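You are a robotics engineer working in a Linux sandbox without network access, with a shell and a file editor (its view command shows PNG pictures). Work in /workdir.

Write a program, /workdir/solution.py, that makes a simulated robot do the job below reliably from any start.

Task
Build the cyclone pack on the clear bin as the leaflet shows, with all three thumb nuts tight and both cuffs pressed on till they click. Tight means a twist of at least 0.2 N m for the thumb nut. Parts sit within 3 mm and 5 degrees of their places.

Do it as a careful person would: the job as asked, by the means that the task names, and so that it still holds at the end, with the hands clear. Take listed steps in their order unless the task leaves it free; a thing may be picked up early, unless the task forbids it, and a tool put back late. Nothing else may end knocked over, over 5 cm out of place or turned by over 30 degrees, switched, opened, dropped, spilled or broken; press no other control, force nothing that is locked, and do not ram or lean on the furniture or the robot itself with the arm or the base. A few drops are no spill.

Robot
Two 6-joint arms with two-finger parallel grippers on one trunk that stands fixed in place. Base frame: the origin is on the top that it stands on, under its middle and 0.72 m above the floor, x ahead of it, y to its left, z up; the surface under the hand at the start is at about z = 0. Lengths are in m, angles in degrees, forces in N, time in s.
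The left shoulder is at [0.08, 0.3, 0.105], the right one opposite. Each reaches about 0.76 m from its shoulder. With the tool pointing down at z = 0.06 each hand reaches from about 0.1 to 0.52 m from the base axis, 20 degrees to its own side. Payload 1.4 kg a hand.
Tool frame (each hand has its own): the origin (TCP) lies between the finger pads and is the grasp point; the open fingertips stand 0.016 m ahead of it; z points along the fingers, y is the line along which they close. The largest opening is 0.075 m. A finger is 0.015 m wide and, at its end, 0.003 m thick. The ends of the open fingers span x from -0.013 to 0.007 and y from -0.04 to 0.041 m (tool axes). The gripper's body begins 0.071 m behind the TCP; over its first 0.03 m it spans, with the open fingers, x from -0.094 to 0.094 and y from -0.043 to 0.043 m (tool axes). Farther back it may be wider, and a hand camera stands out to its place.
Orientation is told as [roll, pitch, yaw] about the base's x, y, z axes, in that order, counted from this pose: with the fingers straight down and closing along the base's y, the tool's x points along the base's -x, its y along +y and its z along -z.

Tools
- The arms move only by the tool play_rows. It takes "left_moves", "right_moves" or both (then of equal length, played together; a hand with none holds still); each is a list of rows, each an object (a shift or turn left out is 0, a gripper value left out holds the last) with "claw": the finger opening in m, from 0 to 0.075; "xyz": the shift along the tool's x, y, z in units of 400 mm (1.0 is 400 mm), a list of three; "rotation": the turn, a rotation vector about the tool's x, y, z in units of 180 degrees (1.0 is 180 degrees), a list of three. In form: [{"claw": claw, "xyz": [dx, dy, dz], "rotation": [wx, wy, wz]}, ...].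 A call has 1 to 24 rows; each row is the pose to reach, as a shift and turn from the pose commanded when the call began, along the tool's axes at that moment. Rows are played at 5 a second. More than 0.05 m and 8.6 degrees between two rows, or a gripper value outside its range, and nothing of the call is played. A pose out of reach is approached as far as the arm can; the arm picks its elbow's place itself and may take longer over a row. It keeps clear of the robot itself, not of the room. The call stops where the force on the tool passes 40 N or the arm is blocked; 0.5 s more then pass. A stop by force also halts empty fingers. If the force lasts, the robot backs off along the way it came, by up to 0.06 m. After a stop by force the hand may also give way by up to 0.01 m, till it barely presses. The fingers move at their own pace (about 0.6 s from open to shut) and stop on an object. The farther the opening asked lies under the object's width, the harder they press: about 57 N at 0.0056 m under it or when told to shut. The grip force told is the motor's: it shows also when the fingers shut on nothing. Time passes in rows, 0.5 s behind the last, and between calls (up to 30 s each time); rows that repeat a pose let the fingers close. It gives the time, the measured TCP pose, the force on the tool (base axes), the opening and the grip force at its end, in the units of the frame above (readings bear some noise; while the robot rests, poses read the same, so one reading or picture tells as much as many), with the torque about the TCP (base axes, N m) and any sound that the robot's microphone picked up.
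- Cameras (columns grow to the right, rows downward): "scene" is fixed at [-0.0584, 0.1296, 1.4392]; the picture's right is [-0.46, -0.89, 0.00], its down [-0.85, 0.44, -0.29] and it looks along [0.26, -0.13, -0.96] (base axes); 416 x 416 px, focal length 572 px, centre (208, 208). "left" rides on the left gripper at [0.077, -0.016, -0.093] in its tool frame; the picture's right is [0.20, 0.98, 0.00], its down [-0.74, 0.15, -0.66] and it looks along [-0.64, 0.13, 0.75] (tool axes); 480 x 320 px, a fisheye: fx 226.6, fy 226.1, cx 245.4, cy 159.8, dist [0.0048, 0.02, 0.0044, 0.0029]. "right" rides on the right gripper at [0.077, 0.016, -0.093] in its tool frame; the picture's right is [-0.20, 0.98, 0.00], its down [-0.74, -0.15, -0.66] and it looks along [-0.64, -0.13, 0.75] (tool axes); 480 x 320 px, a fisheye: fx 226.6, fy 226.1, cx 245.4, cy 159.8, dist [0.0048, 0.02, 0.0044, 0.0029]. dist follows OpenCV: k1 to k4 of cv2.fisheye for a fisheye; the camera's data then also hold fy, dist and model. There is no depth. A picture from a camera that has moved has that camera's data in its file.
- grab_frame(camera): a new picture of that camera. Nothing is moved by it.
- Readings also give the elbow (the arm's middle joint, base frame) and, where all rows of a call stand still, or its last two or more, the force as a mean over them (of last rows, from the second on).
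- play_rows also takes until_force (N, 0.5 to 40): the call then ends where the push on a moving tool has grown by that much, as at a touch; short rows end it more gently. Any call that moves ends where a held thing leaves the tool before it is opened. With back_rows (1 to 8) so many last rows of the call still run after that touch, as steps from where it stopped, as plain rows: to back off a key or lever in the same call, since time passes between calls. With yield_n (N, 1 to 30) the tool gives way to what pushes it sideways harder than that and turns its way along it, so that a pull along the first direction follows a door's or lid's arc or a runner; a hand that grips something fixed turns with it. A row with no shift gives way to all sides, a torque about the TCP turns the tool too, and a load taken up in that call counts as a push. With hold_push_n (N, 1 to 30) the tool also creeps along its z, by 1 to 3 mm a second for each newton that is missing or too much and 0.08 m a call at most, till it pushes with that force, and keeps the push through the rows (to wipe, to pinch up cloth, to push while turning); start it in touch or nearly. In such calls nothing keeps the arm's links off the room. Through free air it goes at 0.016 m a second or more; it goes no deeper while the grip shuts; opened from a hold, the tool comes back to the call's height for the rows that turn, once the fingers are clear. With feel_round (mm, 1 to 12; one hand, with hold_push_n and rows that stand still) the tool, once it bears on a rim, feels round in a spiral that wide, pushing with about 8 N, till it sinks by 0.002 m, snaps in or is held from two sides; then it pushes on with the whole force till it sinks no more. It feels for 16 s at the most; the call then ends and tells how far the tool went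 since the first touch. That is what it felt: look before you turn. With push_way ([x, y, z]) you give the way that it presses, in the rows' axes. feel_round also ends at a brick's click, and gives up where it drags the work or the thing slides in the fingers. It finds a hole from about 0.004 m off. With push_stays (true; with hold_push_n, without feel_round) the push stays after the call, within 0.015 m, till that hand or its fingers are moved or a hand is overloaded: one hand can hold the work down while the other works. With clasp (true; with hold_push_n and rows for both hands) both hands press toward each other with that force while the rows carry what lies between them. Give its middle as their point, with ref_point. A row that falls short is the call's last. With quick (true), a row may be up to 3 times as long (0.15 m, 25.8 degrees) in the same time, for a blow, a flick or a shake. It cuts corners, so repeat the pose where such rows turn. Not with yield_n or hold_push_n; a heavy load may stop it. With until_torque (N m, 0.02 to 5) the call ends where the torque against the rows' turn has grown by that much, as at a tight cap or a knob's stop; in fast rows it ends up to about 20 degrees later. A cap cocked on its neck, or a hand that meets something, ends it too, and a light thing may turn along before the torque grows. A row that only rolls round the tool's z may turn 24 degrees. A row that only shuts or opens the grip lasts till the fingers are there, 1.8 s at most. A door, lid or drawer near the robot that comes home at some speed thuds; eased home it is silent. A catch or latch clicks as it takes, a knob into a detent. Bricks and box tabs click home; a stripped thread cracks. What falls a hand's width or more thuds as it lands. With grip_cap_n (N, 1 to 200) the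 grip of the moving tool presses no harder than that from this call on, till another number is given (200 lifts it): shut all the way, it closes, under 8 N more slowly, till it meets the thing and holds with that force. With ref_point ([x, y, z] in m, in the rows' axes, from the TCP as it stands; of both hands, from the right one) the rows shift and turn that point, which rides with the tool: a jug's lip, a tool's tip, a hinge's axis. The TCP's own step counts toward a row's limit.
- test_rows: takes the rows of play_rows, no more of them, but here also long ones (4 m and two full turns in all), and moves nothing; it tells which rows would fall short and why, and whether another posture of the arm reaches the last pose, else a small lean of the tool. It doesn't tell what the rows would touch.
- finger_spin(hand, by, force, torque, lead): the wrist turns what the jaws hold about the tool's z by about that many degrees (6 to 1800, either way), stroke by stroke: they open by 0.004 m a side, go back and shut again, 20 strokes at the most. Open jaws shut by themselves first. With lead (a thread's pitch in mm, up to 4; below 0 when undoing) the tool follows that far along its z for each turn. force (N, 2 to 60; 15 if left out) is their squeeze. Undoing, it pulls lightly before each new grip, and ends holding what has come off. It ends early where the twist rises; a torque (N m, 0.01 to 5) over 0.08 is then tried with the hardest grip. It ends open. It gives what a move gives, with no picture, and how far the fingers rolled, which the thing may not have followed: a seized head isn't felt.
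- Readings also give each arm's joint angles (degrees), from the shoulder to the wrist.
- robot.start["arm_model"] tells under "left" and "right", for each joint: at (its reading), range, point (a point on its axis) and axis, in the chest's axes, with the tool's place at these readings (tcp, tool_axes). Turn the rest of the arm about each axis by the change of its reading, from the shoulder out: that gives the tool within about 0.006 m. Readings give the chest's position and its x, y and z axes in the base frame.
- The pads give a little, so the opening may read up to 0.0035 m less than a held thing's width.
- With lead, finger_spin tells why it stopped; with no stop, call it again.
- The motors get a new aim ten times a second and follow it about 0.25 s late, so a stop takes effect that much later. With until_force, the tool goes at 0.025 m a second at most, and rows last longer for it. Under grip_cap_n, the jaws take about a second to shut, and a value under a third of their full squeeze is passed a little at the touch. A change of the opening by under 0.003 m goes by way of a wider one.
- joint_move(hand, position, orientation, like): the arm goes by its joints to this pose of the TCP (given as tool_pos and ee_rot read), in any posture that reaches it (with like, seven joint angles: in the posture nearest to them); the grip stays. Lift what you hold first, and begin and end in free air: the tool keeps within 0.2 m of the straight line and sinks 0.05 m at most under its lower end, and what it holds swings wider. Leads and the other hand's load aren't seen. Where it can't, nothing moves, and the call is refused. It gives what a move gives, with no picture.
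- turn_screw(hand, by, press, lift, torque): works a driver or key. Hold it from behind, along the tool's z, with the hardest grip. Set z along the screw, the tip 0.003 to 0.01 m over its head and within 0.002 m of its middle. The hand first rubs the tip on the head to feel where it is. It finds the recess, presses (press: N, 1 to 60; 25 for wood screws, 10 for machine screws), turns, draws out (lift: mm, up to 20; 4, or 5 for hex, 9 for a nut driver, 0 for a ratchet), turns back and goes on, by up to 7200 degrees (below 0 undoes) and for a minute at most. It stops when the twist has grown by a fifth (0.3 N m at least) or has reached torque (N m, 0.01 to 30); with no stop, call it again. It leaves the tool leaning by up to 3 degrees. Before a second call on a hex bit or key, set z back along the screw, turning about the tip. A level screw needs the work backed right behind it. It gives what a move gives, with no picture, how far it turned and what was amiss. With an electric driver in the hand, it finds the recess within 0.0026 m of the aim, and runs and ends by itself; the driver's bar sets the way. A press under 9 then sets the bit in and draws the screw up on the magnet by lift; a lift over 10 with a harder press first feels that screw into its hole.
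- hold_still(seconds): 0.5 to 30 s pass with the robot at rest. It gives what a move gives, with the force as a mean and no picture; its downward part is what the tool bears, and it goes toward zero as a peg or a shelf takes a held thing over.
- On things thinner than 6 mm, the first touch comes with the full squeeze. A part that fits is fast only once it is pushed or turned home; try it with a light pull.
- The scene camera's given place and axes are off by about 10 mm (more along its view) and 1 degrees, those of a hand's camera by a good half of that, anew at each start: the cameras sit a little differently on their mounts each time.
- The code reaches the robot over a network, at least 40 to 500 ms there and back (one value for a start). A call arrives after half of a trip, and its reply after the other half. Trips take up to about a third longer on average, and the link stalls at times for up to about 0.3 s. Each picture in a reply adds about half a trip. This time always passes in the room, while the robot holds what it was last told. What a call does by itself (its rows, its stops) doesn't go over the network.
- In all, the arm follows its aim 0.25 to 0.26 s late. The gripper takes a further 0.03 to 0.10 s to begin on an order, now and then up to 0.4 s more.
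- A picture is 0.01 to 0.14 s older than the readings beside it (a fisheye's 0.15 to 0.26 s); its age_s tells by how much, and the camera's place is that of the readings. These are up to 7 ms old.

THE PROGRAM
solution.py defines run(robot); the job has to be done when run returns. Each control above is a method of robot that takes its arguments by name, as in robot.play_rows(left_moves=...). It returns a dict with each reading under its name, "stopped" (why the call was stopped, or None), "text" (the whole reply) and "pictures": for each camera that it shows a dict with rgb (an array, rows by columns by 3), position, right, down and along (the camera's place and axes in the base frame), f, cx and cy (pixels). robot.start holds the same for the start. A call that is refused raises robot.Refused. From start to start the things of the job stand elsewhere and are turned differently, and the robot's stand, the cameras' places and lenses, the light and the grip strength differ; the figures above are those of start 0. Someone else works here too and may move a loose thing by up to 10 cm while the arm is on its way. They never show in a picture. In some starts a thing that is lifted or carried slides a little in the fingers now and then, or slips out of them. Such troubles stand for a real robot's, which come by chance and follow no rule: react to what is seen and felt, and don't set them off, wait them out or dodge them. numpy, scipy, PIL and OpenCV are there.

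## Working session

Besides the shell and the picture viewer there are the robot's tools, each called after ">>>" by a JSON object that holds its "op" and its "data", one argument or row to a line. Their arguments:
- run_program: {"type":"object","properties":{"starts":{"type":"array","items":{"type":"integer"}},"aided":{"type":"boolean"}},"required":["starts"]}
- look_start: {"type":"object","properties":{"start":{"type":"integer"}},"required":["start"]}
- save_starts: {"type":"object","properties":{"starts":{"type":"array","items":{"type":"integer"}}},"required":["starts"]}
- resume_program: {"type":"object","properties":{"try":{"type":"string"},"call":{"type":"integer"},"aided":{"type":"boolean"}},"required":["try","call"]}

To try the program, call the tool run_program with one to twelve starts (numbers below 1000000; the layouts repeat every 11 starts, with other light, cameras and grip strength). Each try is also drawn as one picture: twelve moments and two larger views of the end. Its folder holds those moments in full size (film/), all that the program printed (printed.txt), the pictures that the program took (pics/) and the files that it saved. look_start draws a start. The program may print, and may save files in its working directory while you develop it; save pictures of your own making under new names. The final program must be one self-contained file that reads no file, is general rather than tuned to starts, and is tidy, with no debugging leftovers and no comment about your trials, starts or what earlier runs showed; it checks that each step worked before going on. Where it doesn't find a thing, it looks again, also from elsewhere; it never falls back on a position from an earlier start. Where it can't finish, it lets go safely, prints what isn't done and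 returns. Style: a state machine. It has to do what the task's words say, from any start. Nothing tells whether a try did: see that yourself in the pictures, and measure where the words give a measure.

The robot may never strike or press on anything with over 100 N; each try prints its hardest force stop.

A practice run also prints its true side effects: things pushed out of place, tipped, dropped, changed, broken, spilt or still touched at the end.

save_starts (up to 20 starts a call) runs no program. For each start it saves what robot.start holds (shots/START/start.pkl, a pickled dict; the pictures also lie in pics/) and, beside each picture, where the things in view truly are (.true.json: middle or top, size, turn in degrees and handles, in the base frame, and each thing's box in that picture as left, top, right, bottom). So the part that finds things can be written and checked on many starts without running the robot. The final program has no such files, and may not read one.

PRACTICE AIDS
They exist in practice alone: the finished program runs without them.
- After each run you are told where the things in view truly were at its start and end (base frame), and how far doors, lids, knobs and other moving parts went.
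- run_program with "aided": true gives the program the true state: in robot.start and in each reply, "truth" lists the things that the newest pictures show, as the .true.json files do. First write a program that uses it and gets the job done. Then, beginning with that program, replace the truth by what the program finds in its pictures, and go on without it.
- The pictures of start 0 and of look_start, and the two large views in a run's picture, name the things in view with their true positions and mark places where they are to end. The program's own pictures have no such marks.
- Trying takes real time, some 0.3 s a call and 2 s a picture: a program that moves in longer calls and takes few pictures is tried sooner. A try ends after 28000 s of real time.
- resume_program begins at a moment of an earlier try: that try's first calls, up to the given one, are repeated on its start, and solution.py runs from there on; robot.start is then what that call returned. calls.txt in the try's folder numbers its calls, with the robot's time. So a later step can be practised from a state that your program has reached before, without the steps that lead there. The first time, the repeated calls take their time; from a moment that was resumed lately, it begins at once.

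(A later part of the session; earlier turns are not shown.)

```bash
cd /workdir; cat src/d_search.py
```

```text
# ---------------------------------------------------------------- finding things

TABLE_LOW, TABLE_HIGH = np.array([-0.02, -0.42]), np.array([0.78, 0.42])


def table_colour(views):
    """The colour that the table has in these views of one camera."""
    points = np.array([(x, y, 0) for x in np.arange(0.05, 0.55, 0.02) for y in np.arange(-0.35, 0.35, 0.02)])
    colours = np.vstack([sample(view.rgb, view.project(points[view.shows(points)])) for view in views])
    light = colours.sum(1, dtype=float)
    low, high = np.percentile(light, [45, 75])
    return np.median(colours[(light >= low) & (light <= high)], axis=0)


def open_pixels(view, things):
    """Mask of the pixels that show neither the hand nor one of the things that hide what is behind them."""
    mask = view.free_pixels()
    for thing in things:
        points = apply(inverse(view.T) @ thing.T, thing.kind.skin)
        outline = view.pixels_of(points[points[:, 2] > 0])
        if len(outline) and thing.kind is not BIN:
            cv2.fillConvexPoly(mask, cv2.convexHull(np.round(outline).astype(np.int32)), 0)
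    return mask


class Overhead:
    """Views laid on level planes and averaged, so that what lies in a plane comes out sharp."""

    CELL, BLOCK = 1.5 * MM, 8

    def __init__(self, views, kinds, things):
        self.views, self.rings = views, {}
        self.blocks = np.ceil((TABLE_HIGH - TABLE_LOW) / self.CELL / self.BLOCK).astype(int)
        self.masks = [open_pixels(view, things) for view in views]
        keys = {self.key(r, z) for kind in kinds for _, _, r, z in kind.shape.circles}
        for height in {z for _, z in keys}:
            field = self.field(height)
            self.rings.update({(r, z): self.ring(r, field) for r, z in keys if z == height})

    @staticmethod
    def key(radius, z):
        return round(radius, 4), round(z / 0.002) * 0.002

    def picture(self, z):
        """The mean of the views on the plane z, in shares of the table's colour."""
        steps = [(np.arange(-1, count + 1) + 0.5) * self.BLOCK - 0.5 for count in self.blocks]
        grid = np.dstack([*np.meshgrid(*steps, indexing="ij"), np.zeros(self.blocks + 2)]) * self.CELL
        grid += [*TABLE_LOW, z]
        total = np.zeros((*((self.blocks + 2) * self.BLOCK), 4), np.float32)
        for view, mask in zip(self.views, self.masks):
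            pixels = view.project(grid)
            way = view.T[:3, 3] - grid
            distance = np.linalg.norm(way, axis=2)
            weight = np.clip(0.2 * way[..., 2] / distance ** 2 - 0.25, 0, 0.75) ** 2 * view.inside(pixels)
            weight[weight > 0] *= ~view.behind_other_arm(grid[weight > 0])
            if not weight.any():
                continue
            rows, columns = [slice(max(0, k.min() - 1), k.max() + 2) for k in np.nonzero(weight)]
            fine = cv2.resize(np.dstack([pixels, weight])[rows, columns].astype(np.float32), None,
                              fx=self.BLOCK, fy=self.BLOCK)
            image = np.dstack([view.rgb / view.chain.white, mask]).astype(np.float32)
            layer = cv2.remap(image, fine[..., :2], None, cv2.INTER_LINEAR)
            weight = layer[..., -1] * fine[..., 2]
            layer[..., -1] = 1
            total[rows.start * self.BLOCK:rows.stop * self.BLOCK,
                  columns.start * self.BLOCK:columns.stop * self.BLOCK] += layer * weight[..., None]
        total = total[self.BLOCK:-self.BLOCK, self.BLOCK:-self.BLOCK]
        return (total[..., :-1] + 1e-4) / (total[..., -1:] + 1e-4)

    def field(self, z):
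        """The direction of the plane's edges as cosine and sine of twice their angle, weak ones scaled down."""
        picture = np.log(self.picture(z) + 0.15)
        a, b = cv2.Scharr(picture, -1, 0, 1) / 32, cv2.Scharr(picture, -1, 1, 0) / 32
        scale = (a * a + b * b).sum(2) + 0.03 ** 2
        return (a * a - b * b).sum(2) / scale, (2 * a * b).sum(2) / scale

    def ring(self, radius, field):
        """How well a circle about each cell lies on edges."""
        span = int(radius / self.CELL) + 2
        a, b = np.mgrid[-span:span + 1, -span:span + 1]
        near = np.maximum(0, 1 - np.abs(np.hypot(a, b) - radius / self.CELL))
        angle = 2 * np.arctan2(b, a)
        return sum(cv2.filter2D(part, -1, (wave(angle) * near / near.sum()).astype(np.float32),
                                borderType=cv2.BORDER_CONSTANT) for part, wave in zip(field, (np.cos, np.sin)))

    def guesses(self, kind):
        """The likeliest poses of a thing of this kind that stands on the table."""
        circles = kind.shape.circles
        weights = np.sqrt(circles[:, 2]) / np.sqrt(circles[:, 2]).sum()
        maps = [self.rings[self.key(r, z)] * np.float32(weight) for (_, _, r, z), weight in zip(circles, weights)]
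        best, yaws = np.full(maps[0].shape, -1.0, np.float32), np.zeros(maps[0].shape)
        for yaw in range(0, kind.period, 2) if kind.period else [0]:
            shifts = np.round(-circles[:, :3] @ yaw_turn(yaw)[:2].T / self.CELL).astype(int)
            score = sum(np.roll(one, shift, (0, 1)) for one, shift in zip(maps, shifts))
            yaws[score > best] = yaw
            best = np.maximum(best, score)
        cells = np.argwhere(best == cv2.dilate(best, np.ones((11, 11), np.uint8)))
        cells = cells[np.argsort(-best[tuple(cells.T)])[:40]]
        return [pose([*(TABLE_LOW + cell * self.CELL), 0], yaw_turn(yaws[tuple(cell)])) for cell in cells]


class Hunt:
    """Searches for a part that may lie any way up, on the table or on something else."""

    CELL = 6 * MM

    def __init__(self, room, kind, views):
        self.room, self.kind, self.views, self.obstacles = room, kind, views, room.obstacles()
        self.reach = 9 * MM + 0.4 * max(kind.radius, kind.height / 2)
        alike = room.of(kind) + [thing for thing in room.loose()
                                 if colour_miss(kind, np.array(thing.kind.colour) / 100) < 1.3]
        self.colour_maps, self.edge_maps = [], {}
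        for view in views:
            like = np.exp(-colour_miss(kind, view.rgb / view.chain.white) ** 2).astype(np.float32)
            a, b = np.split(view.slopes() / np.float32(20), 2, 2)
            strength, mask = (a * a + b * b).sum(2), open_pixels(view, alike)
            busy = cv2.GaussianBlur(np.sqrt(strength), (0, 0), 3) ** 2
            colour = np.dstack([np.log(like * busy / (busy + 16) + 0.1) * mask, mask])
            weight = cv2.dilate(like, np.ones((5, 5), np.uint8)) * view.free_pixels() / (strength + 64)
            edges = np.dstack([(a * a - b * b).sum(2) * weight, (2 * a * b).sum(2) * weight])
            self.colour_maps.append(cv2.GaussianBlur(colour, (0, 0), 2))
            self.edge_maps[view] = cv2.GaussianBlur(edges, (0, 0), 2.2 if kind.period else 1.6)

    def votes(self, points):
        """How well the views agree that the part's colour is at each of the points that are free, but not in the air."""
        total = np.full((len(points), 2), [math.log(0.13), 1.0])
        for view, colours in zip(self.views, self.colour_maps):
            near = np.clip(3 - np.linalg.norm(points - view.T[:3, 3], axis=1) / 0.16, 0, 1)
            total += sample(colours, view.project(points)) * near[:, None]
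        votes = (np.exp(total[:, 0] / total[:, 1]) - 0.1) ** 2 * (total[:, 1] > 2.2)
        some = np.flatnonzero(votes > 0.003)
        if len(some):
            gaps = distances(balls(points[some]), self.obstacles)
            votes[some] *= (gaps > 4 * MM) & (np.minimum(gaps, points[some, 2]) < 0.045)
        return votes

    def centres(self, count):
        """The points round which there is most of the part's colour."""
        grid = np.mgrid[2:116, -65:66, 1:35].T * self.CELL
        votes = np.array([self.votes(layer.reshape(-1, 3)) for layer in grid]).reshape(grid.shape[:3])
        votes = gaussian_filter(votes, 0.35 * self.kind.radius / self.CELL, mode="constant")
        for _ in range(count):
            centre = grid[np.unravel_index(votes.argmax(), votes.shape)]
            votes[np.linalg.norm(grid - centre, axis=3) < 1.2 * self.reach] = 0
            yield centre

    def outline(self, view, T):
        """Some edge points of the part at T that show in the view, and their doubled directions as complex numbers."""
        shape, eye = self.kind.shape, apply(inverse(T), view.T[:3, 3])
        points, ways = shape.edges(eye)
        keep = np.flatnonzero(np.abs((points * ways)[:, :2].sum(1)) < 1e-6)
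        keep = keep[::1 + len(keep) // 70]
        keep = keep[~shape.hides(points[keep], eye)]
        points, ahead = apply(T, points[keep]), apply(T, points[keep] + ways[keep] * MM)
        along = (view.project(ahead) - view.project(points)) @ [1, 1j]
        return points, (-(along / abs(along)) ** 2).astype(np.complex64)

    def poses_near(self, centre):
        """For each slant of the part, its best pose near centre with the score of its outline."""
        kind, cell = self.kind, self.reach / (10 if self.kind.period else 7)
        span = int((math.hypot(kind.radius, kind.height / 2) + self.reach) / cell) + 2
        grid = np.mgrid[-span:span + 1, -span:span + 1, -span:span + 1].T.reshape(-1, 3) * cell
        middles = np.flatnonzero(np.linalg.norm(grid, axis=1) <= self.reach)
        middles = middles[distances(balls(centre + grid[middles]), self.obstacles) > 0]
        views = nearest_views(self.views, centre, self.room.bodies())[:5]
        fields = [sample(self.edge_maps[view], view.project(centre + grid)).view(np.complex64)[:, 0] for view in views]
        for R in kind.slants() if len(middles) and len(views) > 1 else []:
            T, score, count = pose(centre - R[:, 2] * kind.height / 2, R), 0, 40
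            for view, field in zip(views, fields):
                points, ways = self.outline(view, T)
                offsets = np.round((points - centre) / cell).astype(int) @ (2 * span + 1) ** np.arange(3)
                score, count = score + (field[middles[:, None] + offsets] @ ways.conj()).real, count + len(points)
            yield shifted(T, grid[middles[score.argmax()]]), score.max() / count

    def guesses(self):
        """The likeliest poses of the part."""
        kind = self.kind
        found = sorted((pair for centre in self.centres(7) for pair in self.poses_near(centre)), key=lambda p: -p[1])
        poses = [T for T, _ in found[:60] if self.room.could_hold(kind, T, 12 * MM)][:3 if kind.period else 16]
        return [T @ pose(R=yaw_turn(yaw)) for T in poses for yaw in range(0, kind.period or 1, 15)]


def colour_miss(kind, colours):
    """How far colours, in shares of the table's, are from a part's; up to 1 passes."""
    miss = np.log((colours + 0.05) / (np.array(kind.colour) / 100 + 0.05))
    level = miss.mean(-1)
    return np.maximum(np.abs(level) / 0.7, np.linalg.norm(miss - level[..., None], axis=-1) / 0.38)


def has_colour(kind, T, views, bodies):
    """Whether the views show the part's colour where it would be."""
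    if kind.colour is None:
        return True
    points = apply(T, [(x, y, kind.tips + 4 * MM) for x, y in ring(8, 0.4 * kind.width)])
    colours = np.vstack([sample(view.rgb, view.project(points[in_sight(view, points, bodies)])) / view.chain.white
                         for view in views])
    return not len(colours) or colour_miss(kind, np.median(colours, axis=0)) < 1


def in_sight(view, points, bodies):
    shown = view.shows(points)
    shown[shown] = ~hidden_by(bodies, points[shown], view.T[:3, 3])
    return shown


def nearest_views(views, point, bodies):
    """The views that show a point, the nearest first."""
    views = [view for view in views if view.sees(point, 0.5) and in_sight(view, point[None], bodies)[0]]
    return sorted(views, key=lambda view: norm(view.T[:3, 3] - point))


TRUNK = blocks((0, 0, 0, 0.05, 0, 0.6))
ARM_BASES = blocks(*[(0.06, y, 0, *row) for y in (-0.3, 0.3) for row in ((0.034, 0, 0.06), (0.055, 0.06, 0.15))])
BEYOND_THE_TABLE = blocks((0.45, -0.62, 0, 0, 0, 0.1, 0.4, 0.2), (0.45, 0.64, 0, 0, 0, 0.06, 0.4, 0.2))


class Room:
    """What is known to be on the table."""

    def __init__(self):
        self.things, self.fixtures = [], np.vstack([TRUNK, ARM_BASES, BEYOND_THE_TABLE])
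        self.height_doubt = 2 * MM

    def of(self, kind):
        return [thing for thing in self.things if thing.kind is kind]

    def loose(self):
        return [thing for thing in self.things if thing.kind.width and not thing.fitted]

    def missing(self):
        return [kind for kind, count in COUNTS.items() if len(self.of(kind)) < count]

    def bodies(self, but=None):
        return [(thing.kind.shape, thing.T) for thing in self.things if thing is not but]

    def obstacles(self, but=None):
        return np.vstack([self.fixtures] + [thing.bulk() for thing in self.things if thing is not but])

    def space_for(self, kind, T, but=None):
        """The gap that would be left round a thing at T."""
        return clearance(balls(apply(T, kind.skin)), self.obstacles(but))

    def could_hold(self, kind, T, slack):
        """Whether a thing at T would be on the table and overlap no other by more than slack."""
        middle = apply(T, UP * kind.height / 2)
        apart = all(norm(thing.middle() - middle) > 0.4 * (thing.kind.width + kind.width) for thing in self.loose())
        within = 0.01 < middle[0] < (0.74 if lean_of(T) < 8 else 0.66) and kind.lowest(T) > -slack - 4 * MM
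        return apart and within and self.space_for(kind, T) > -slack

    def free_points(self):
        """Points just above the table, or above the pack, where a thing could be."""
        points = np.array([(x, y, 0.012) for x in np.arange(0.01, 0.73, 0.015) for y in np.arange(-0.39, 0.39, 0.015)])
        for pack in self.of(BIN):
            points[np.linalg.norm(points - pack.T[:3, 3], axis=1) < 0.075, 2] = 0.155
        return points[distances(balls(points), self.obstacles()) > 5 * MM]

    def add_leaflet(self, spots):
        """Fits the leaning board with the leaflet to the spots that belong to no thing, and keeps clear of it."""
        spots = spots[(spots[:, 2] > 0.012) & (spots[:, 0] > 0.2) & (np.abs(spots) < [0.9, 0.42, 0.4]).all(1)]
        spots = spots[distances(balls(spots), self.obstacles()) > 0.015]
        if len(spots) < 10:
            return
        terms, weights = np.c_[np.ones(len(spots)), spots[:, 1:]], np.ones(len(spots))
        for width in (30, 20, 10, 5, 5, 4):
            front, skew, lean = np.linalg.lstsq(terms * weights[:, None], spots[:, 0] * weights, rcond=None)[0]
            weights = 1 / (1 + ((spots[:, 0] - terms @ [front, skew, lean]) / (width * MM)) ** 2)
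        low, high = spots[weights > 0.4].min(0), spots[weights > 0.4].max(0)
        y, half = (low[1] + high[1]) / 2, (high[1] - low[1]) / 2 + 0.04
        steps = [(front + skew * y + lean * z + 0.096, y, 0, 0, 0, z + 0.015, 0.1, half, -math.atan(skew))
                 for z in np.arange(0, high[2] + 0.03, 0.015)]
        self.fixtures = np.vstack([self.fixtures, blocks(*steps)])

    def fit(self, kind, T, views, but=None, spread=4 * MM, reach=4.0, most=8, least=0.25, free=False):
        """A thing's pose near T, and how well the views bear it out. Unless free, it keeps its height and lean.

        The answer is None if the views together show fewer edges than the share least of the thing's own.
        """
        middle, others = apply(T, UP * kind.height / 2), self.bodies(but)
        views = nearest_views(views, middle, others)[:most]
        turning = 0.15 if 8 < lean_of(T) < 172 else 0.05 * bool(kind.period)
        frame, spreads = pose(middle), [spread, spread, self.height_doubt, 0, 0, turning]
        if free:
            frame, spreads = pose(middle, T[:3, :3]), [spread, spread, spread, 0.2, 0.2, 0.2 * bool(kind.period)]
        fit = fit_shapes([(kind.shape, T)], views, spreads, frame, others, reach)
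        if fit.count < least * len(kind.shape.edges(np.array([0.2, 0, 0.3]))[0]):
            return T, None
        return fit.T @ T, fit.quality * has_colour(kind, fit.T @ T, views, others)

    def refined(self, kind, guesses, views, *reaches, **options):
        """The guesses fitted with ever less reach, the better half kept each time."""
        for reach in reaches:
            fits = [self.fit(kind, T, views, None, reach * MM, reach, 5, 1.0, **options) for T in guesses]
            guesses = [T for T, _ in sorted(fits, key=lambda fit: -(fit[1] or 0))][:(len(fits) + 1) // 2]
        return guesses

    def doubtful(self, view, but):
        """The loose things that should show in the view and do not."""
        near = [thing for thing in self.loose() if thing is not but and view.sees(thing.T[:3, 3], 0.3)]
        qualities = [self.fit(thing.kind, thing.T, [view], thing, MM)[1] for thing in near]
        return [thing for thing, quality in zip(near, qualities) if quality is not None and quality < 0.12]

    def take_stock(self, views, all_views=()):
        """Forgets the loose things that are not in their places and searches for all that are missing.

        In all_views it also searches for parts that do not stand on the table.
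        """
        for thing in self.loose():
            quality = self.fit(thing.kind, thing.T, views, thing, MM)[1]
            if quality is not None and quality < 0.22:
                self.things.remove(thing)
        kinds = sorted(self.missing(), key=lambda kind: -kind.radius)
        overhead = Overhead(views, kinds, self.things)
        standing = [overhead.guesses(kind) for kind in kinds]
        overhead.rings.clear()
        for kind, guesses in zip(kinds, standing):
            guesses = [T for T in guesses if self.could_hold(kind, T, 4 * MM)][:COUNTS[kind] - len(self.of(kind)) + 4]
            fits = [(*self.fit(kind, T, all_views or views, least=1.0), 0.0, 3 * MM) for T in guesses]
            self.adopt(kind, fits + (self.fallen_fits(kind, all_views) if all_views and kind.width else []))
        for view in [*views, *all_views]:
            view.gradient = None

    def fallen_fits(self, kind, views):
        """Fits (pose, quality, handicap, slack) of a part that lies on the table or rests on something else."""
        guesses = Hunt(self, kind, views).guesses()
        askew = self.refined(kind, guesses, views, 6, 4, free=True)
        fits = [self.fit(kind, T, views, None, 3 * MM, 3, least=2.0, free=True) for T in askew]
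        fits = [(kind.levelled(T), quality, 0.05, 10 * MM) for T, quality in fits]
        rests = [rest for T in askew + guesses[:6] if kind.lowest(T) < 9 * MM for rest in kind.rests_like(T)]
        return fits + [(*self.fit(kind, T, views, least=1.0), 0.015 * (lean_of(T) > 172), 3 * MM)
                       for T in self.refined(kind, rests, views, 6)]

    def adopt(self, kind, fits):
        """Takes the fits that the views bear out best for things."""
        for T, quality, handicap, slack in sorted(fits, key=lambda fit: fit[2] - (fit[1] or 0)):
            if (quality or 0) - handicap > 0.3 and kind in self.missing() and self.could_hold(kind, T, slack):
                self.things.append(Thing(kind, T))
```

```bash
cd /workdir; diff src_028/d_search.py src/d_search.py | grep '^<' | cut -c3-; echo ------; diff src_028/a_base.py src/a_base.py; echo -----; cat src/d_parts.py
```

```text
    def picture(self, z, paint, blank, blank_weight):
        """The mean, on the plane z, of a blank and of what paint makes of the views' colours."""
        total = np.zeros((*((self.blocks + 2) * self.BLOCK), len(blank) + 1), np.float32)
            image = np.dstack([paint(view.rgb / np.float32(view.chain.white)), mask]).astype(np.float32)
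        return (total[..., :-1] + blank_weight * np.float32(blank)) / (total[..., -1:] + blank_weight)
        picture = np.log(self.picture(z, np.asarray, (1, 1, 1), 1e-4) + 0.15)
    def peaks(self, score):
        """The cells and points of the table where score is highest."""
        cells = np.argwhere(score == cv2.dilate(score, np.ones((11, 11), np.uint8)))
        cells = cells[np.argsort(-score[tuple(cells.T)])[:40]]
        return [(tuple(cell), [*(TABLE_LOW + cell * self.CELL), 0]) for cell in cells]

    def patches(self, kind):
        """Spots where the table shows most of a part's colour, shadows left aside."""
        def likeness(colours):
            light = np.log(colours.mean(2) + 0.15)
            busy = cv2.GaussianBlur(np.hypot(cv2.Scharr(light, -1, 1, 0), cv2.Scharr(light, -1, 0, 1)), (0, 0), 2) ** 2
            return np.exp(-colour_miss(kind, colours) ** 2) * busy / (busy + 0.4)

        like = self.picture(kind.width / 2, likeness, [0], 0.04)[..., 0]
        return [pose(point) for _, point in self.peaks(cv2.GaussianBlur(like, (0, 0), 0.35 * kind.width / self.CELL))]

        return [pose(point, yaw_turn(yaws[cell])) for cell, point in self.peaks(best)]
        return apart and 0.01 < middle[0] < (0.74 if lean_of(T) < 8 else 0.66) and self.space_for(kind, T) > -slack
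        """Points just above the table where a thing could be."""
    def fit(self, kind, T, views, but=None, spread=4 * MM, reach=4.0, most=8, least=0.25):
        """A thing's pose near T on the table, and how well the views bear it out.
        That is None if the views together show fewer edges than the share least of the thing's own.
        views = [view for view in views if view.sees(middle, 0.5) and in_sight(view, middle[None], others)[0]]
        views = sorted(views, key=lambda view: norm(view.T[:3, 3] - middle))[:most]
        fit = fit_shapes([(kind.shape, T)], views, [spread, spread, self.height_doubt, 0, 0, turning], pose(middle),
                         others, reach)
    def take_stock(self, views, fallen_too=False):
        """Forgets the loose things that are not in their places and searches for all that are missing."""
            wanted = COUNTS[kind] - len(self.of(kind))
            guesses = [T for T in guesses if self.could_hold(kind, T, 4 * MM)][:wanted + 4]
            if fallen_too and not kind.period:
                guesses += self.fallen_guesses(kind, overhead.patches(kind), wanted + 3, views)
            self.adopt(kind, guesses, views)
        for view in views:
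    def fallen_guesses(self, kind, patches, count, views):
        """The likeliest poses of a part that lies on its side or its head in one of the patches."""
        def refined(starts, *reaches):
            for reach in reaches:
                fits = [self.fit(kind, T, views, None, reach * MM, reach, 4) for T in starts]
                starts = [T for T, _ in sorted(fits, key=lambda fit: -(fit[1] or 0))]
            return starts

        gaps = distances(balls([T[:3, 3] + UP * kind.width / 2 for T in patches]), self.obstacles())
        rests = [pose(R=yaw_turn(yaw)) @ kind.leaning(kind.lying) for yaw in range(0, 360, 20)]
        guesses = []
        for patch in [T for T, space in zip(patches, gaps) if space > 0.25 * kind.width][:count]:
            best = refined([patch @ rest for rest in rests], 9, 6)[:4]
            slid = [shifted(T, T[:3, 2] * [1, 1, 0] * share * kind.height) for T in best for share in (-0.2, 0.2)]
            guesses += refined(best + slid, 6)[:4]
            if kind not in (SHROUD, FILTER, SLEEVE):
                guesses += refined([patch @ kind.leaning(180)], 7)
        return guesses

    def adopt(self, kind, guesses, views):
        """Takes the guesses that the views bear out for things; in doubt a thing is not upside down."""
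        fits = [self.fit(kind, T, views, least=1.0) for T in guesses]
        for T, quality in sorted(fits, key=lambda fit: 0.015 * (lean_of(fit[0]) > 172) - (fit[1] or 0)):
            if (quality or 0) > 0.3 and kind in self.missing() and self.could_hold(kind, T, 3 * MM):
------
8a9
> from scipy.ndimage import gaussian_filter
-----


# ---------------------------------------------------------------- the parts (mm)

def ring(count, radius, first=0.0):
    angles = np.radians(first + 360.0 * np.arange(count) / count)
    return [(radius * math.cos(a), radius * math.sin(a)) for a in angles]


EARS = ring(3, 70.1)
CONE_HOLES = ring(6, 38.1, 30.0)
INLET = (-81.2, 0.0)


def pipe(inner, outer, low, high):
    return [(inner, low, 1), (outer, low), (outer, high), (inner, high, 1), (inner, low)]


def bores(holes, low, high):
    return [(x, y, [(r + 0.01, high), (r, high), (r, low), (r + 0.01, low)]) for x, y, r in holes]


def plate_shape(low, high, ear_high, hole, hub):
    holes = [(x, y, hole) for x, y in CONE_HOLES] if hole else []
    solids = [(0, 0, [(0, low), (56.2, low), (56.2, high)] + hub)]
    solids += [(x, y, pipe(3.3, 8.35, low, ear_high)) for x, y in EARS]
    return Shape(solids + bores(holes, low, high), holes)


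def plate_bulk(high, ear_low, ear_high, *hub):
    return [(0, 0, 0, 56.2, 0, high), *[(x, y, 0, 8.4, ear_low, ear_high) for x, y in EARS],
            *[(0, 0, 0, r, 0, z) for r, z in hub]]


def blocks(*rows):
    """Upright obstacles as rows (x, y, inner, outer, low, high, half length, half width, yaw).

    A row that ends after high is a ring; the others are boxes with outer added all round.
    """
    return np.array([(*row, 0, 0, 0)[:9] for row in rows], float).reshape(-1, 9)


def balls(points, radius=0.0):
    return np.c_[points, np.full(len(points), radius)]


class Kind:
    """A sort of part.

    bulk lists blocks that enclose it. It is gripped where it is width wide, with the fingertips
    at the height tips. In the pack its foot is at the height seat; on its way there it is
    lined up at the height entry, and it comes to rest proud by so much until it is pressed or
    turned home. It looks the same after a turn by period degrees (0: after any turn). colour
    is in percent of the table's. Lying on its side it leans by lying degrees. If two_way, its
    ends are alike.
    """

    def __init__(self, name, shape, bulk, colour=None, period=0, width=0, tips=0, seat=0, entry=0, proud=0,
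                 lying=90, two_way=False):
        self.name, self.shape, self.colour = name, shape, colour
        self.period, self.lying, self.two_way = period, lying, two_way
        self.width, self.tips, self.seat, self.entry, self.proud = np.array([width, tips, seat, entry, proud]) * MM
        self.bulk = blocks(*bulk) * MM
        self.height, self.radius = self.bulk[:, 5].max(), shape.radius
        points = []
        for x, y, _, outer, low, high in self.bulk[:, :6]:
            points.append((x, y, (low + high) / 2))
            for radius in np.arange(outer, 0, -0.014):
                for z in np.linspace(low, high, 2 + int((high - low) / 0.02) * (radius == outer)):
                    points += [(x + u, y + v, z) for u, v in ring(max(4, int(radius / 0.002)), radius)]
        self.skin = np.array(points) if width else shape.rim_points

    def lowest(self, T):
        return apply(T, self.shape.rim_points)[:, 2].min()

    def leaning(self, lean):
        """Its pose when it leans about its y axis and touches the table, with its middle over the origin."""
        R = turn([0, math.radians(lean), 0])
        return pose([-R[0, 2] * self.height / 2, 0, -self.lowest(pose(R=R))], R)

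    def sway(self):
        """A lean from which it is sure to drop back on its foot."""
        foot = self.shape.rim_points[self.shape.rim_points[:, 2] < MM]
        return 0 if self.period else 0.4 * math.degrees(math.atan2(np.linalg.norm(foot, axis=1).max(), self.height / 2))

    def slants(self):
        """Turns that take its axis, in even steps, to all directions in which it is worth looking for."""
        step, most = (10, 40) if self.period else (20, 100 if self.two_way else 180)
        for lean in range(0, most + 1, step):
            count = max(1, round(360 / step * math.sin(math.radians(lean))))
            yield from (yaw_turn(360 * k / count) @ turn([0, math.radians(lean), 0]) for k in range(count))

    def levelled(self, T):
        """The pose T, with a round part spun so that its y axis is level."""
        return T if self.period else T @ pose(R=yaw_turn(math.degrees(math.atan2(-T[2, 1], -T[2, 0]))))

    def rests_like(self, T):
        """The poses in which a round part could rest on the table near T, with either end first."""
        spot = pose(apply(T, UP * self.height / 2) * [1, 1, 0], yaw_turn(math.degrees(math.atan2(T[1, 2], T[0, 2]))))
        if 45 < lean_of(T) < 135:
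            return [spot @ pose(R=yaw_turn(yaw)) @ self.leaning(self.lying) for yaw in (0, 180)]
        return [] if self.period else [spot] + [spot @ self.leaning(180)] * (not self.two_way)


def turned(profile):
    return Shape([(0, 0, profile)])


TUBE = Kind("red dust tube",
            turned([(0, 0), (15.8, 0), (15.8, 22.8), (23.9, 22.8), (23.9, 26), (15.9, 26), (15.9, 78),
                    (13, 78, 1), (13, 20), (0, 20)]),
            [(0, 0, 0, 16, 0, 78), (0, 0, 0, 24, 22, 26)],
            width=32, tips=57, seat=14, entry=27, lying=98.7, colour=(68, 25, 24))
INLET_CUFF = Kind("green inlet cuff",
                  turned([(11, 0, 1), (16.2, 0), (16.2, 33), (14.5, 36), (11, 36, 1), (11, 0)]),
                  [(0, 0, 0, 16.3, 0, 36)], width=31, tips=13, seat=62, entry=71, proud=1, colour=(26, 55, 37))
SHROUD = Kind("mesh shroud",
              turned([(0, 0), (28.2, 0), (28.2, 52), (26, 52), (25.9, 49.4), (16.6, 49.4, 1),
                      (16.6, 20), (0, 20)]),
              [(0, 0, 0, 28.2, 0, 52)], width=56, tips=36, seat=40, entry=92, two_way=True, colour=(64, 67, 72))
CARRIER = Kind("black cone carrier", plate_shape(0, 5, 19, 10.6, [(7.55, 5), (7.55, 43), (0, 43)]),
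               plate_bulk(5, 0, 19, (7.6, 43)),
               width=15, tips=20, seat=104, entry=145, period=120, colour=(18, 19, 22))
CONE = Kind("purple cone",
            turned([(0, 0), (4.2, 0), (11, 30), (12.45, 30), (12.45, 44), (9.9, 44, 1), (2, 3), (0, 3)]),
            [(0, 0, 0, 12.5, 30, 44), (0, 0, 0, 10.5, 15, 30), (0, 0, 0, 7.5, 0, 15)],
            width=25, tips=32, seat=79, entry=109, lying=74.6, colour=(37, 28, 65))
GASKET = Kind("orange gasket",
              plate_shape(0, 4.2, 4.2, 6.35, [(12.2, 4.2), (12.2, 15.3), (8.5, 15.3, 1), (8.5, 1), (0, 1)]),
              plate_bulk(4.2, 0, 4.2, (12.2, 15.3)),
              width=24, tips=6.5, seat=123, entry=147, period=120, colour=(85, 43, 20))
PLATE = Kind("grey vortex plate",
             plate_shape(12, 16, 16, 3.3, [(16.2, 16), (16.2, 36), (13, 36, 1), (13, 17), (0, 17)]),
             plate_bulk(16, 12, 16, (16.3, 36)),
             width=32, tips=19, seat=115, entry=135, period=120, colour=(36, 40, 50))
FILTER = Kind("white pleated filter", turned(pipe(17.1, 22.2, 0, 32)),
              [(0, 0, 0, 22.4, 0, 32)], width=44, tips=12, seat=131, entry=151, two_way=True, colour=(46, 48, 52))
SLEEVE = Kind("blue foam sleeve", turned(pipe(23.1, 28.9, 0, 31)),
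              [(0, 0, 0, 29, 0, 31)], width=57, tips=11, seat=131, entry=163, two_way=True, colour=(20, 42, 69))
LID = Kind("purple filter lid",
           plate_shape(0, 4.3, 4.3, 0, [(33.3, 4.3), (33.3, 33.7), (29.1, 38.6), (16.4, 38.6), (16.4, 50),
                                        (10.6, 50), (10.6, 60), (8.5, 60, 1), (8.5, 40), (0, 40)]),
           plate_bulk(4.3, 0, 4.3, (33.4, 38.6), (16.4, 50), (11, 60)),
           width=66, tips=15, seat=131, entry=163, period=120, colour=(35, 24, 70))
NUT = Kind("thumb nut",
           turned([(0, 0), (7.3, 0, 1), (7.3, 3.8), (12.2, 3.8), (12.2, 14.5), (5.6, 14.5), (5.1, 15.5, 1),
                   (0, 15.5)]),
           [(0, 0, 0, 12.6, 0, 15)], width=25, tips=3.5, seat=135.3, entry=145, proud=5.5, colour=(22, 23, 24))
OUTLET_CUFF = Kind("yellow outlet cuff",
                   turned([(10.6, 0, 1), (16, 0), (16, 14), (14.8, 14), (14.8, 28), (10.6, 28, 1), (10.6, 0)]),
                   [(0, 0, 0, 16.1, 0, 28)], width=31, tips=7, seat=181, entry=191, proud=1, colour=(85, 71, 25))

BIN = Kind("clear bin",
           Shape([(0, 0, [(53, 98.7), (57, 98.7), (57, 104), (53, 104), (53, 98.7)]),
                  (0, 0, [(0, 11.5), (11.4, 11.5), (11.4, 26.5, 1), (0, 26.5)]),
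                  (0, 0, [(61.1, 5), (61.1, 22.1, 1), (56.1, 22.1), (56.1, 11.5, 1), (0, 11.5)]),
                  (*INLET, [(0, 33), (16.3, 33), (16.3, 62), (11.4, 62, 1), (11.4, 70.7), (0, 70.7)]),
                  *[(x, y, [(0, 92.5), (8.4, 92.5), (8.4, 104), (3, 104), (3, 144.5), (0, 144.5)])
                    for x, y in EARS]],
                 boxes=[((-75.3, -75.3, 0), (75.3, 75.3, 5))]),
           [(0, 0, 0, 0, 0, 6, 75.3, 75.3),
            (0, 0, 53, 57, 0, 104), (0, 0, 53, 61, 0, 22), (0, 0, 0, 11.4, 0, 27),
            (*INLET, 0, 16.3, 33, 62), (*INLET, 0, 11.4, 62, 71), (-68, 0, 0, 15, 33, 62),
            *[(x, y, 0, 8.4, 92, 104) for x, y in EARS], *[(x, y, 0, 3, 104, 145) for x, y in EARS]],
           period=360)
RACK = Kind("wooden rack",
            Shape(bores([(x, y, 10.6) for x in (-23, 23) for y in (-44, 0, 44)], 30, 35),
                  boxes=[((-45, -66, 30), (45, 66, 35)), ((-45, -66, 0), (45, -60, 30)), ((-45, 60, 0), (45, 66, 30))]),
            [(0, 0, 0, 0, 29, 35, 45, 66), (0, -63, 0, 0, 0, 35, 45, 3), (0, 63, 0, 0, 0, 35, 45, 3)], period=180)

CENTRE = [(0.0, 0.0)]
LEAFLET_STEPS = [(TUBE, CENTRE), (INLET_CUFF, [INLET]), (SHROUD, CENTRE), (CARRIER, CENTRE), (CONE, CONE_HOLES),
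                 (GASKET, CENTRE), (PLATE, CENTRE), (FILTER, CENTRE), (SLEEVE, CENTRE), (LID, CENTRE),
                 (NUT, EARS), (OUTLET_CUFF, CENTRE)]
COUNTS = {BIN: 1, RACK: 1, **{kind: len(places) for kind, places in LEAFLET_STEPS}}


class Thing:
    """A part in the room: its pose, whether it is in the pack, and how far it has been screwed on."""

    def __init__(self, kind, T):
        self.kind, self.T, self.fitted, self.turned = kind, T, False, 0

    def upright(self):
        return lean_of(self.T) < 8

    def middle(self):
        return apply(self.T, UP * self.kind.height / 2)

    def bulk(self):
        """Blocks that enclose it."""
        if not self.upright():
            size = 4 * MM
            return blocks(*[(x, y, 0, size, z - size, z) for x, y, z in apply(self.T, self.kind.skin)])
        rows = self.kind.bulk.copy()
        rows[:, :2] = apply(self.T, np.c_[rows[:, :2], rows[:, 4:6].mean(1)])[:, :2]
        rows[:, 4:6] += self.T[2, 3]
        rows[rows[:, 4] < 3 * MM, 4] = -0.02
        rows[:, 8] = math.radians(yaw_of(self.T))
        return rows


def distances(spheres, obstacles):
    """Gap between each sphere (x, y, z, r) and the nearest of the blocks."""
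    low, high = spheres[:, :3].min(0) - 0.07, spheres[:, :3].max(0) + 0.07
    c, s = np.cos(obstacles[:, 8:]), np.sin(obstacles[:, 8:])
    size = obstacles[:, 3:4] + np.abs(c) * obstacles[:, [6, 7]] + np.abs(s) * obstacles[:, [7, 6]]
    near = (obstacles[:, :2] + size > low[:2]).all(1) & (obstacles[:, :2] - size < high[:2]).all(1)
    x, y, inner, outer, bottom, top, length, width, yaw = obstacles[near & (obstacles[:, 5] > low[2])].T
    x, y, z = spheres[:, :1] - x, spheres[:, 1:2] - y, spheres[:, 2:3]
    out, box = np.sqrt(x * x + y * y), length > 0
    x, y, c, s = x[:, box], y[:, box], np.cos(yaw[box]), np.sin(yaw[box])
    out[:, box] = beyond(np.abs(c * x + s * y) - length[box], np.abs(c * y - s * x) - width[box])
    radial = np.maximum(np.where(inner > 0, inner - out, -1.0), out - outer)
    return beyond(radial, np.maximum(bottom - z, z - top)).min(1, initial=0.1) - spheres[:, 3]


def beyond(a, b):
    """Distance from a corner's material, given the distances from its two faces."""
    return np.sqrt(np.maximum(a, 0) ** 2 + np.maximum(b, 0) ** 2) + np.minimum(np.maximum(a, b), 0)


def clearance(spheres, obstacles):
    return distances(spheres, obstacles).min()
```

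```bash
cd /workdir; cat src/g_job.py | head -330
```

```text
# ---------------------------------------------------------------- the job

OPEN = 0.075
THREAD_PITCH = 1.0 * MM
TIGHT_TWIST = 0.45
MOST_SETBACKS = 16
CUFFS = (INLET_CUFF, OUTLET_CUFF)
FEELING_STEPS = [(0, 0), (0, 0), (1.4, 0), (-1.4, 0), (0, 1.3), (0, -1.3), (2.8, 0), (-2.8, 0)]


class Job:
    """The state machine. Each state is a method that returns the next state."""

    def __init__(self, robot):
        self.rig, self.room = Rig(robot), Room()
        self.arms = list(self.rig.arms.values())
        self.todo = [(kind, spot) for kind, spots in LEAFLET_STEPS for spot in spots]
        self.setbacks, self.searches = 0, 0
        self.views, self.clues, self.bad_poses, self.nuts_to_check, self.sample_view = [], [], [], [], {}
        self.arm = self.thing = self.spot = self.transfer = self.seat = self.swing = None
        self.gripped = self.held = None

    def run(self):
        state, refusals = self.survey, 0
        while state and refusals <= 2 * MOST_SETBACKS:
            try:
                state = state()
            except self.rig.robot.Refused as refusal:
                refusals += 1
                for arm in self.arms:
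                    arm.in_step = False
                state = self.setback(f"the robot refused a move ({refusal})", self.resume)
        if self.todo:
            print("Not done: " + ", ".join(kind.name for kind, _ in self.todo) + ".")
        else:
            print("The cyclone pack is built.")

    # ------------------------------------------------------------ helpers

    def setback(self, text, state):
        """Goes on with state, unless the present step has gone wrong too often."""
        print(f"Setback: {text}.")
        self.setbacks += 1
        if self.setbacks <= MOST_SETBACKS:
            return state
        return self.finish if self.held is None else self.put_back

    def resume(self):
        """Takes the work up again after a step that was broken off."""
        if self.held is not None:
            return self.put_back
        if self.thing and self.thing.fitted and (self.thing.kind, self.spot) in self.todo:
            return self.verify
        return self.choose if self.sample_view else self.survey

    def obstacles(self, arm, but=None):
        return np.vstack([self.room.obstacles(but), arm.other().bulk(PARK)])

    def seat_of(self, kind, spot):
        return self.room.of(BIN)[0].T @ pose([spot[0] * MM, spot[1] * MM, kind.seat])

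    def park(self, arm):
        return np.abs(arm.q - PARK).max() < 0.1 or self.go(arm, PARK)

    def go(self, arm, q, claw=None, then=()):
        """Takes the arm to the joint angles q, if the way is free and the robot could go on to then."""
        if q is not PARK and not self.park(arm.other()):
            return False
        carrying = arm is self.arm and self.held is not None
        body = hand_spheres(arm.hand, max(arm.opening, claw or 0))
        if carrying:
            body = np.vstack([body, balls(apply(self.held, self.thing.kind.skin))])
        obstacles = self.obstacles(arm, self.thing if carrying else None)
        for via, least in [([], 5 * MM), ([SURVEY[15]], 5 * MM)] + [([], 1.5 * MM)] * carrying:
            legs = [plan_route(arm, a, b, body, obstacles, least) for a, b in zip([arm.q, *via], [*via, q])]
            if all(legs) and arm.allows([*sum(legs, []), *then], claw):
                return arm.travel(sum(legs, []), claw, 0.7 if carrying else 1.0)
        return False

    def pack_shift(self, view, bodies):
        """How the pack lies in this view against where it is expected."""
        pack = [(thing.kind.shape, thing.T) for thing in self.room.things
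                if thing is not self.thing and (thing.fitted or thing.kind is BIN)]
        middle = shifted(self.room.of(BIN)[0].T, UP * 0.12)
        return fit_shapes(pack, [view], [MM, MM, 0.5 * MM, 0.002, 0.002, 0.003], middle, bodies).T

    def check_held(self):
        """Looks how the part sits in the fingers, and whether it has slid or turned in them; returns the view."""
        view, kind, others = self.arm.look(), self.thing.kind, self.room.bodies(self.thing)
        T, across = view.tool @ self.gripped, view.tool[:3, 1]
        ahead = np.cross(across, UP) / norm(across[:2])
        frame = pose(apply(view.tool, PAD), np.c_[ahead, across, np.cross(ahead, across)])
        body, spins = [(kind.shape, T)], np.linspace(-0.21, 0.21, 7) if kind.period else []
        fit = slid = fit_shapes(body, [view], [0.7 * MM, 0.3 * MM, 0.7 * MM, 0.006, 0.03, 0.02], frame, others)
        if fit.count < 20:
            return view
        drops, pitches = -MM * np.array([0, 3, 6, 10]), (-0.2, -0.1, 0.1, 0.2)
        for axis, steps in ((2, drops), (5, spins), (4, pitches), (5, spins[2:5])):
            fits = [fit_shapes(body, [view], [3 * MM, 0.3 * MM, 6 * MM, 0.01, 0.1, 0.1], frame, others, 6,
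                               slid.step + step * np.eye(6)[axis]) for step in steps]
            slid = max([slid, *fits], key=lambda each: each.quality * (each.count > 0.7 * fit.count))
        if slid.quality > max(0.36, fit.quality + 0.1 if kind.period else max(1.6 * fit.quality, fit.quality + 0.17)):
            self.held = self.gripped = inverse(view.tool) @ slid.T @ T
        elif fit.quality > 0.2:
            self.held = inverse(view.tool) @ at_height(fit.T @ T, T[2, 3])
        return view

    def height(self):
        """How far the held part is above the pose where it is to go."""
        return (self.arm.pose() @ self.held)[2, 3] - self.seat[2, 3]

    def lose(self, thing, where):
        """Forgets a thing's pose, to search for it round where."""
        self.room.things.remove(thing)
        thing.fitted = False
        self.clues.append(where)
        self.views, self.searches = [], 0

    def clicked(self):
        news = [sound for sound in self.rig.sounds if "snap" in sound or "pop" in sound]
        return bool(news) and news[-1].rfind("snap") > news[-1].rfind("pop")

    # ------------------------------------------------------------ finding things

    def survey(self):
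        """Looks over the table with both hands, calibrates the arms and finds the things."""
        for arm in self.arms:
            self.views.append(arm.look())
            arm.travel([PARK], OPEN)
        for arm in self.arms:
            for q in SURVEY:
                arm.travel([q])
                self.views.append(arm.look())
            arm.travel([PARK])
        mounts = {}
        for arm in self.arms:
            own = [view for view in self.views if view.hand == arm.hand]
            mounts[arm.hand], self.sample_view[arm] = gauge_mount(own), own[-1]
        if None in mounts.values():
            return self.setback("the fingers do not show clearly", self.survey)
        adjustment = Adjustment(self.views, mounts)
        if not adjustment.match_features():
            return self.setback("the views do not fit together", self.survey)
        for arm in self.arms:
            arm.chain.white = table_colour([view for view in self.views if view.hand == arm.hand])
        for reach in (4, 3):
            if self.room.missing():
                self.room.take_stock(self.views)
            adjustment.match_things(self.room.things, reach)
        for thing in self.room.things:
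            thing.T[2, 3] = 0
        self.room.height_doubt = 0.4 * MM
        self.room.add_leaflet(adjustment.sure_spots())
        return self.search if self.room.missing() else self.choose

    def search(self):
        """Looks for what is missing: first round where it last was, then where the table has been seen least."""
        points, bodies = self.room.free_points(), self.room.bodies()
        need = np.prod([np.ones(len(points))] + [1 - 0.5 * sight_of(view, points, bodies) for view in self.views], 0)
        arms = self.arms
        if self.clues and self.searches < 2:
            away = np.min([np.linalg.norm(points[:, :2] - clue[:2], axis=1) for clue in self.clues], 0)
            need *= away < (0.13, 0.25)[self.searches]
            arms = [arm for arm in arms if any(clue[1] * SIDE[arm.hand] >= 0 for clue in self.clues)]
        self.searches += 1
        fresh = []
        for arm in arms:
            for q in plan_looks(arm, self.sample_view[arm], points, need, self.room, 6, self.searches):
                if self.go(arm, q, OPEN):
                    fresh.append(arm.look())
        self.views += fresh
        before = self.room.loose()
        self.room.take_stock(fresh, fallen_too=True)
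        self.clues += [thing.T[:3, 3] for thing in before if thing not in self.room.things]
        if self.room.missing() and self.searches < 4:
            return self.search
        self.clues = []
        return self.choose

    # ------------------------------------------------------------ moving a part

    def choose(self):
        """Picks the part, the hand and the grip for the leaflet's next step."""
        if self.nuts_to_check:
            self.thing, self.spot = self.nuts_to_check.pop(), None
            return self.reach_nut
        if not self.todo:
            return self.finish
        kind = self.todo[0][0]
        things = [thing for thing in self.room.loose() if thing.kind is kind]
        if not things or not self.room.of(BIN):
            self.views, self.searches = [], 2
            self.setbacks += 4
            return self.setback(f"the {BIN.name if things else kind.name} is not to be seen", self.search)
        spots = [spot for each, spot in self.todo if each is kind]
        places = [self.places_for(things[0], self.seat_of(kind, spot), rise_for(kind)) for spot in spots]
        picks = [self.picks_for(thing) for thing in things]
        ways = [[pair_up(thing, pick, place) for place in places] for thing, pick in zip(things, picks)]
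        costs = np.array([[found[0].cost if found else 20.0 for found in row] for row in ways])
        pairs = sorted(zip(*linear_sum_assignment(costs)), key=lambda pair: costs[pair] + 10 * (costs[pair] > 3.5)
                       - 2 * (ways[pair[0]][pair[1]][0].place.cost if costs[pair] < 3.5 else 0))
        for i, j in pairs:
            self.spot = None
            relays = self.relays(things[i], picks[i], places[j]) if costs[i, j] > 3.5 else []
            if relays and relays[0].cost + 1 < costs[i, j] and self.approach(relays):
                return self.pick
            self.spot = spots[j]
            if self.approach(ways[i][j]):
                return self.pick
        self.spot = None
        for i, j in pairs:
            if (self.approach(self.relays(things[i], picks[i], places[j]))
                    or self.approach(self.layings(things[i], picks[i])) or self.approach(self.clearings(things[i]))):
                return self.pick
        for thing in things:
            self.lose(thing, thing.T[:3, 3])
        self.setbacks += 4
        return self.setback(f"there is no way to bring the {kind.name} to its place", self.search)

    def picks_for(self, thing, instead_of=None):
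        return {arm: plan_picks(arm, thing, self.obstacles(arm, instead_of or thing)) for arm in self.arms}

    def places_for(self, thing, goal, rise, picks=None):
        """The ways to set a thing down at goal, with any upright grip or with the tilts of these picks."""
        tilts = {arm: {tilt for tilt, _ in picks[arm]} if picks else TILTS for arm in self.arms}
        return {arm: plan_places(arm, thing.kind, goal, rise, self.obstacles(arm, thing), tilts[arm])
                for arm in self.arms}

    def free_spots(self, thing, but=None):
        """Poses of free spots of the table, the roomiest and nearest to the thing first."""
        spots = [pose([x, y, 0]) for x in np.arange(0.16, 0.52, 0.04) for y in np.arange(-0.32, 0.33, 0.04)]
        spaces = [min(0.045, self.room.space_for(thing.kind, spot, but)) for spot in spots]
        ranks = [norm(spot[:3, 3] - thing.T[:3, 3]) - 10 * space for spot, space in zip(spots, spaces)]
        return [spots[k] for k in np.argsort(ranks) if spaces[k] > 0.012]

    def relays(self, thing, picks, places=None):
        """Transfers to free spots of the table; their cost includes that of going on from there to the places."""
        def shift_to(spot):
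            transfers = pair_up(thing, picks, self.places_for(thing, spot, 0.03, picks))
            there = Thing(thing.kind, spot)
            again = self.picks_for(there, thing) if transfers else {}
            return with_onward(transfers, pair_up(there, again, places or again))

        if not thing.upright():
            return self.standings(thing, picks)
        return gather(shift_to, self.free_spots(thing)[:40], 6) if any(picks.values()) else []

    def standings(self, thing, picks, enough=4):
        """Transfers that stand a fallen part up on a free spot."""
        def stand_on(spot):
            return [transfer for rest in rests
                    for transfer in pair_up(thing, picks, self.places_for(thing, spot @ rest, 0.03, picks))]

        sway = thing.kind.sway()
        picks = {arm: {key: pick for key, pick in picks[arm].items() if abs(key[0]) < 60 + sway} for arm in picks}
        rests = [np.eye(4)] + [pose(R=yaw_turn(yaw)) @ thing.kind.leaning(sway) for yaw in range(0, 360, 20)]
        return gather(stand_on, self.free_spots(thing)[::2], enough) if any(picks.values()) else []

    def layings(self, thing, picks):
        """Transfers that lay a fallen part down in such a way that it can then be stood up."""
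        def lay_on(spot):
            there = Thing(kind, spot @ kind.leaning(kind.lying))
            if self.room.space_for(kind, there.T) < 0.015:
                return []
            transfers = pair_up(thing, picks, self.places_for(thing, spot @ steep, 0.03, picks))
            return transfers and with_onward(transfers, self.standings(there, self.picks_for(there, thing), 1))

        kind = thing.kind
        steep = kind.leaning(max(kind.lying, min(lean_of(thing.T), 107)))
        spots = [spot @ pose(R=yaw_turn(yaw)) for spot in self.free_spots(thing)[::3] for yaw in range(0, 360, 30)]
        return gather(lay_on, spots, 8) if any(picks.values()) and not thing.upright() else []

    def clearings(self, thing):
        """Transfers that take one of a thing's near neighbours out of the way."""
        gaps = {other: clearance(balls(apply(thing.T, thing.kind.skin)), other.bulk())
                for other in self.room.loose() if other is not thing}
        for other in sorted(gaps, key=gaps.get):
            found = self.relays(other, self.picks_for(other)) if gaps[other] < 0.05 else []
            if found:
                return found
        return []

    def approach(self, transfers):
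        """Brings a hand over the part for the first of the transfers that it can get to."""
        def went_wrong(transfer):
            return sum(norm(gap(T, reach.T) * [1, 1, 1, 0.06, 0.06, 0.06]) < 0.02
                       for T in self.bad_poses for reach in (transfer.pick, transfer.place))

        untried = (transfer for transfer in sorted(transfers, key=went_wrong) if not transfer.pick.barred)
        for self.transfer in itertools.islice(untried, 30):
            self.arm, self.thing, pick = self.transfer.arm, self.transfer.thing, self.transfer.pick
            deeper = self.arm.chain.solve(shifted(pick.T, -5 * MM * UP), 0.0)
            if self.go(self.arm, pick.path[0], pick.opening, [pick.path[1] if deeper is None else deeper]):
                return True
            pick.barred = True
        return False

    def pick(self):
        """Checks that the part and its neighbours are still in their places, grips it and lifts it."""
        arm, thing, pick = self.arm, self.thing, self.transfer.pick
        view = arm.look()
        T, quality = self.room.fit(thing.kind, thing.T, [view], thing, 3 * MM, 6)
        gone = self.room.doubtful(view, thing) if self.setbacks < 3 else []
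        if quality is not None and quality < 0.25:
            gone.append(thing)
            self.bad_poses.append(pick.T)
        if gone:
            for each in gone:
                self.lose(each, each.T[:3, 3])
            return self.setback(f"the {gone[-1].kind.name} is not where it was", self.search)
        thing.T, moved = T, norm(T[:3, 3] - thing.T[:3, 3])
        if moved > min(3 + self.setbacks, 6) * MM:
            return self.setback(f"the {thing.kind.name} has shifted", self.choose)
        goal = thing.T @ self.transfer.grasp
        arm.glide(shifted(goal, UP * 8 * MM), 0.008)
        if not arm.stopped:
            arm.glide(goal, 0.002)
        if not arm.stopped and (arm.settle(goal, (0.9 * MM, 1.4 * MM, 0.02), 3)
                                or arm.settle(goal, (2 * MM, 2.5 * MM, 0.03), 6)):
            arm.grip(0.0)
        if not arm.holds(thing.kind) or (thing.middle()[2] > 0.05 and arm.is_held_down()):
            arm.grip(pick.opening)
            arm.rise_to(shifted(goal, UP * pick.rise))
            self.bad_poses.append(pick.T)
            self.lose(thing, thing.T[:3, 3])
            return self.setback(f"the fingers did not get hold of the {thing.kind.name}", self.search)
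        self.gripped = inverse(arm.pose()) @ thing.T
        self.gripped[1, 3] -= apply(self.gripped, UP * (thing.kind.tips + 8 * MM))[1]
```

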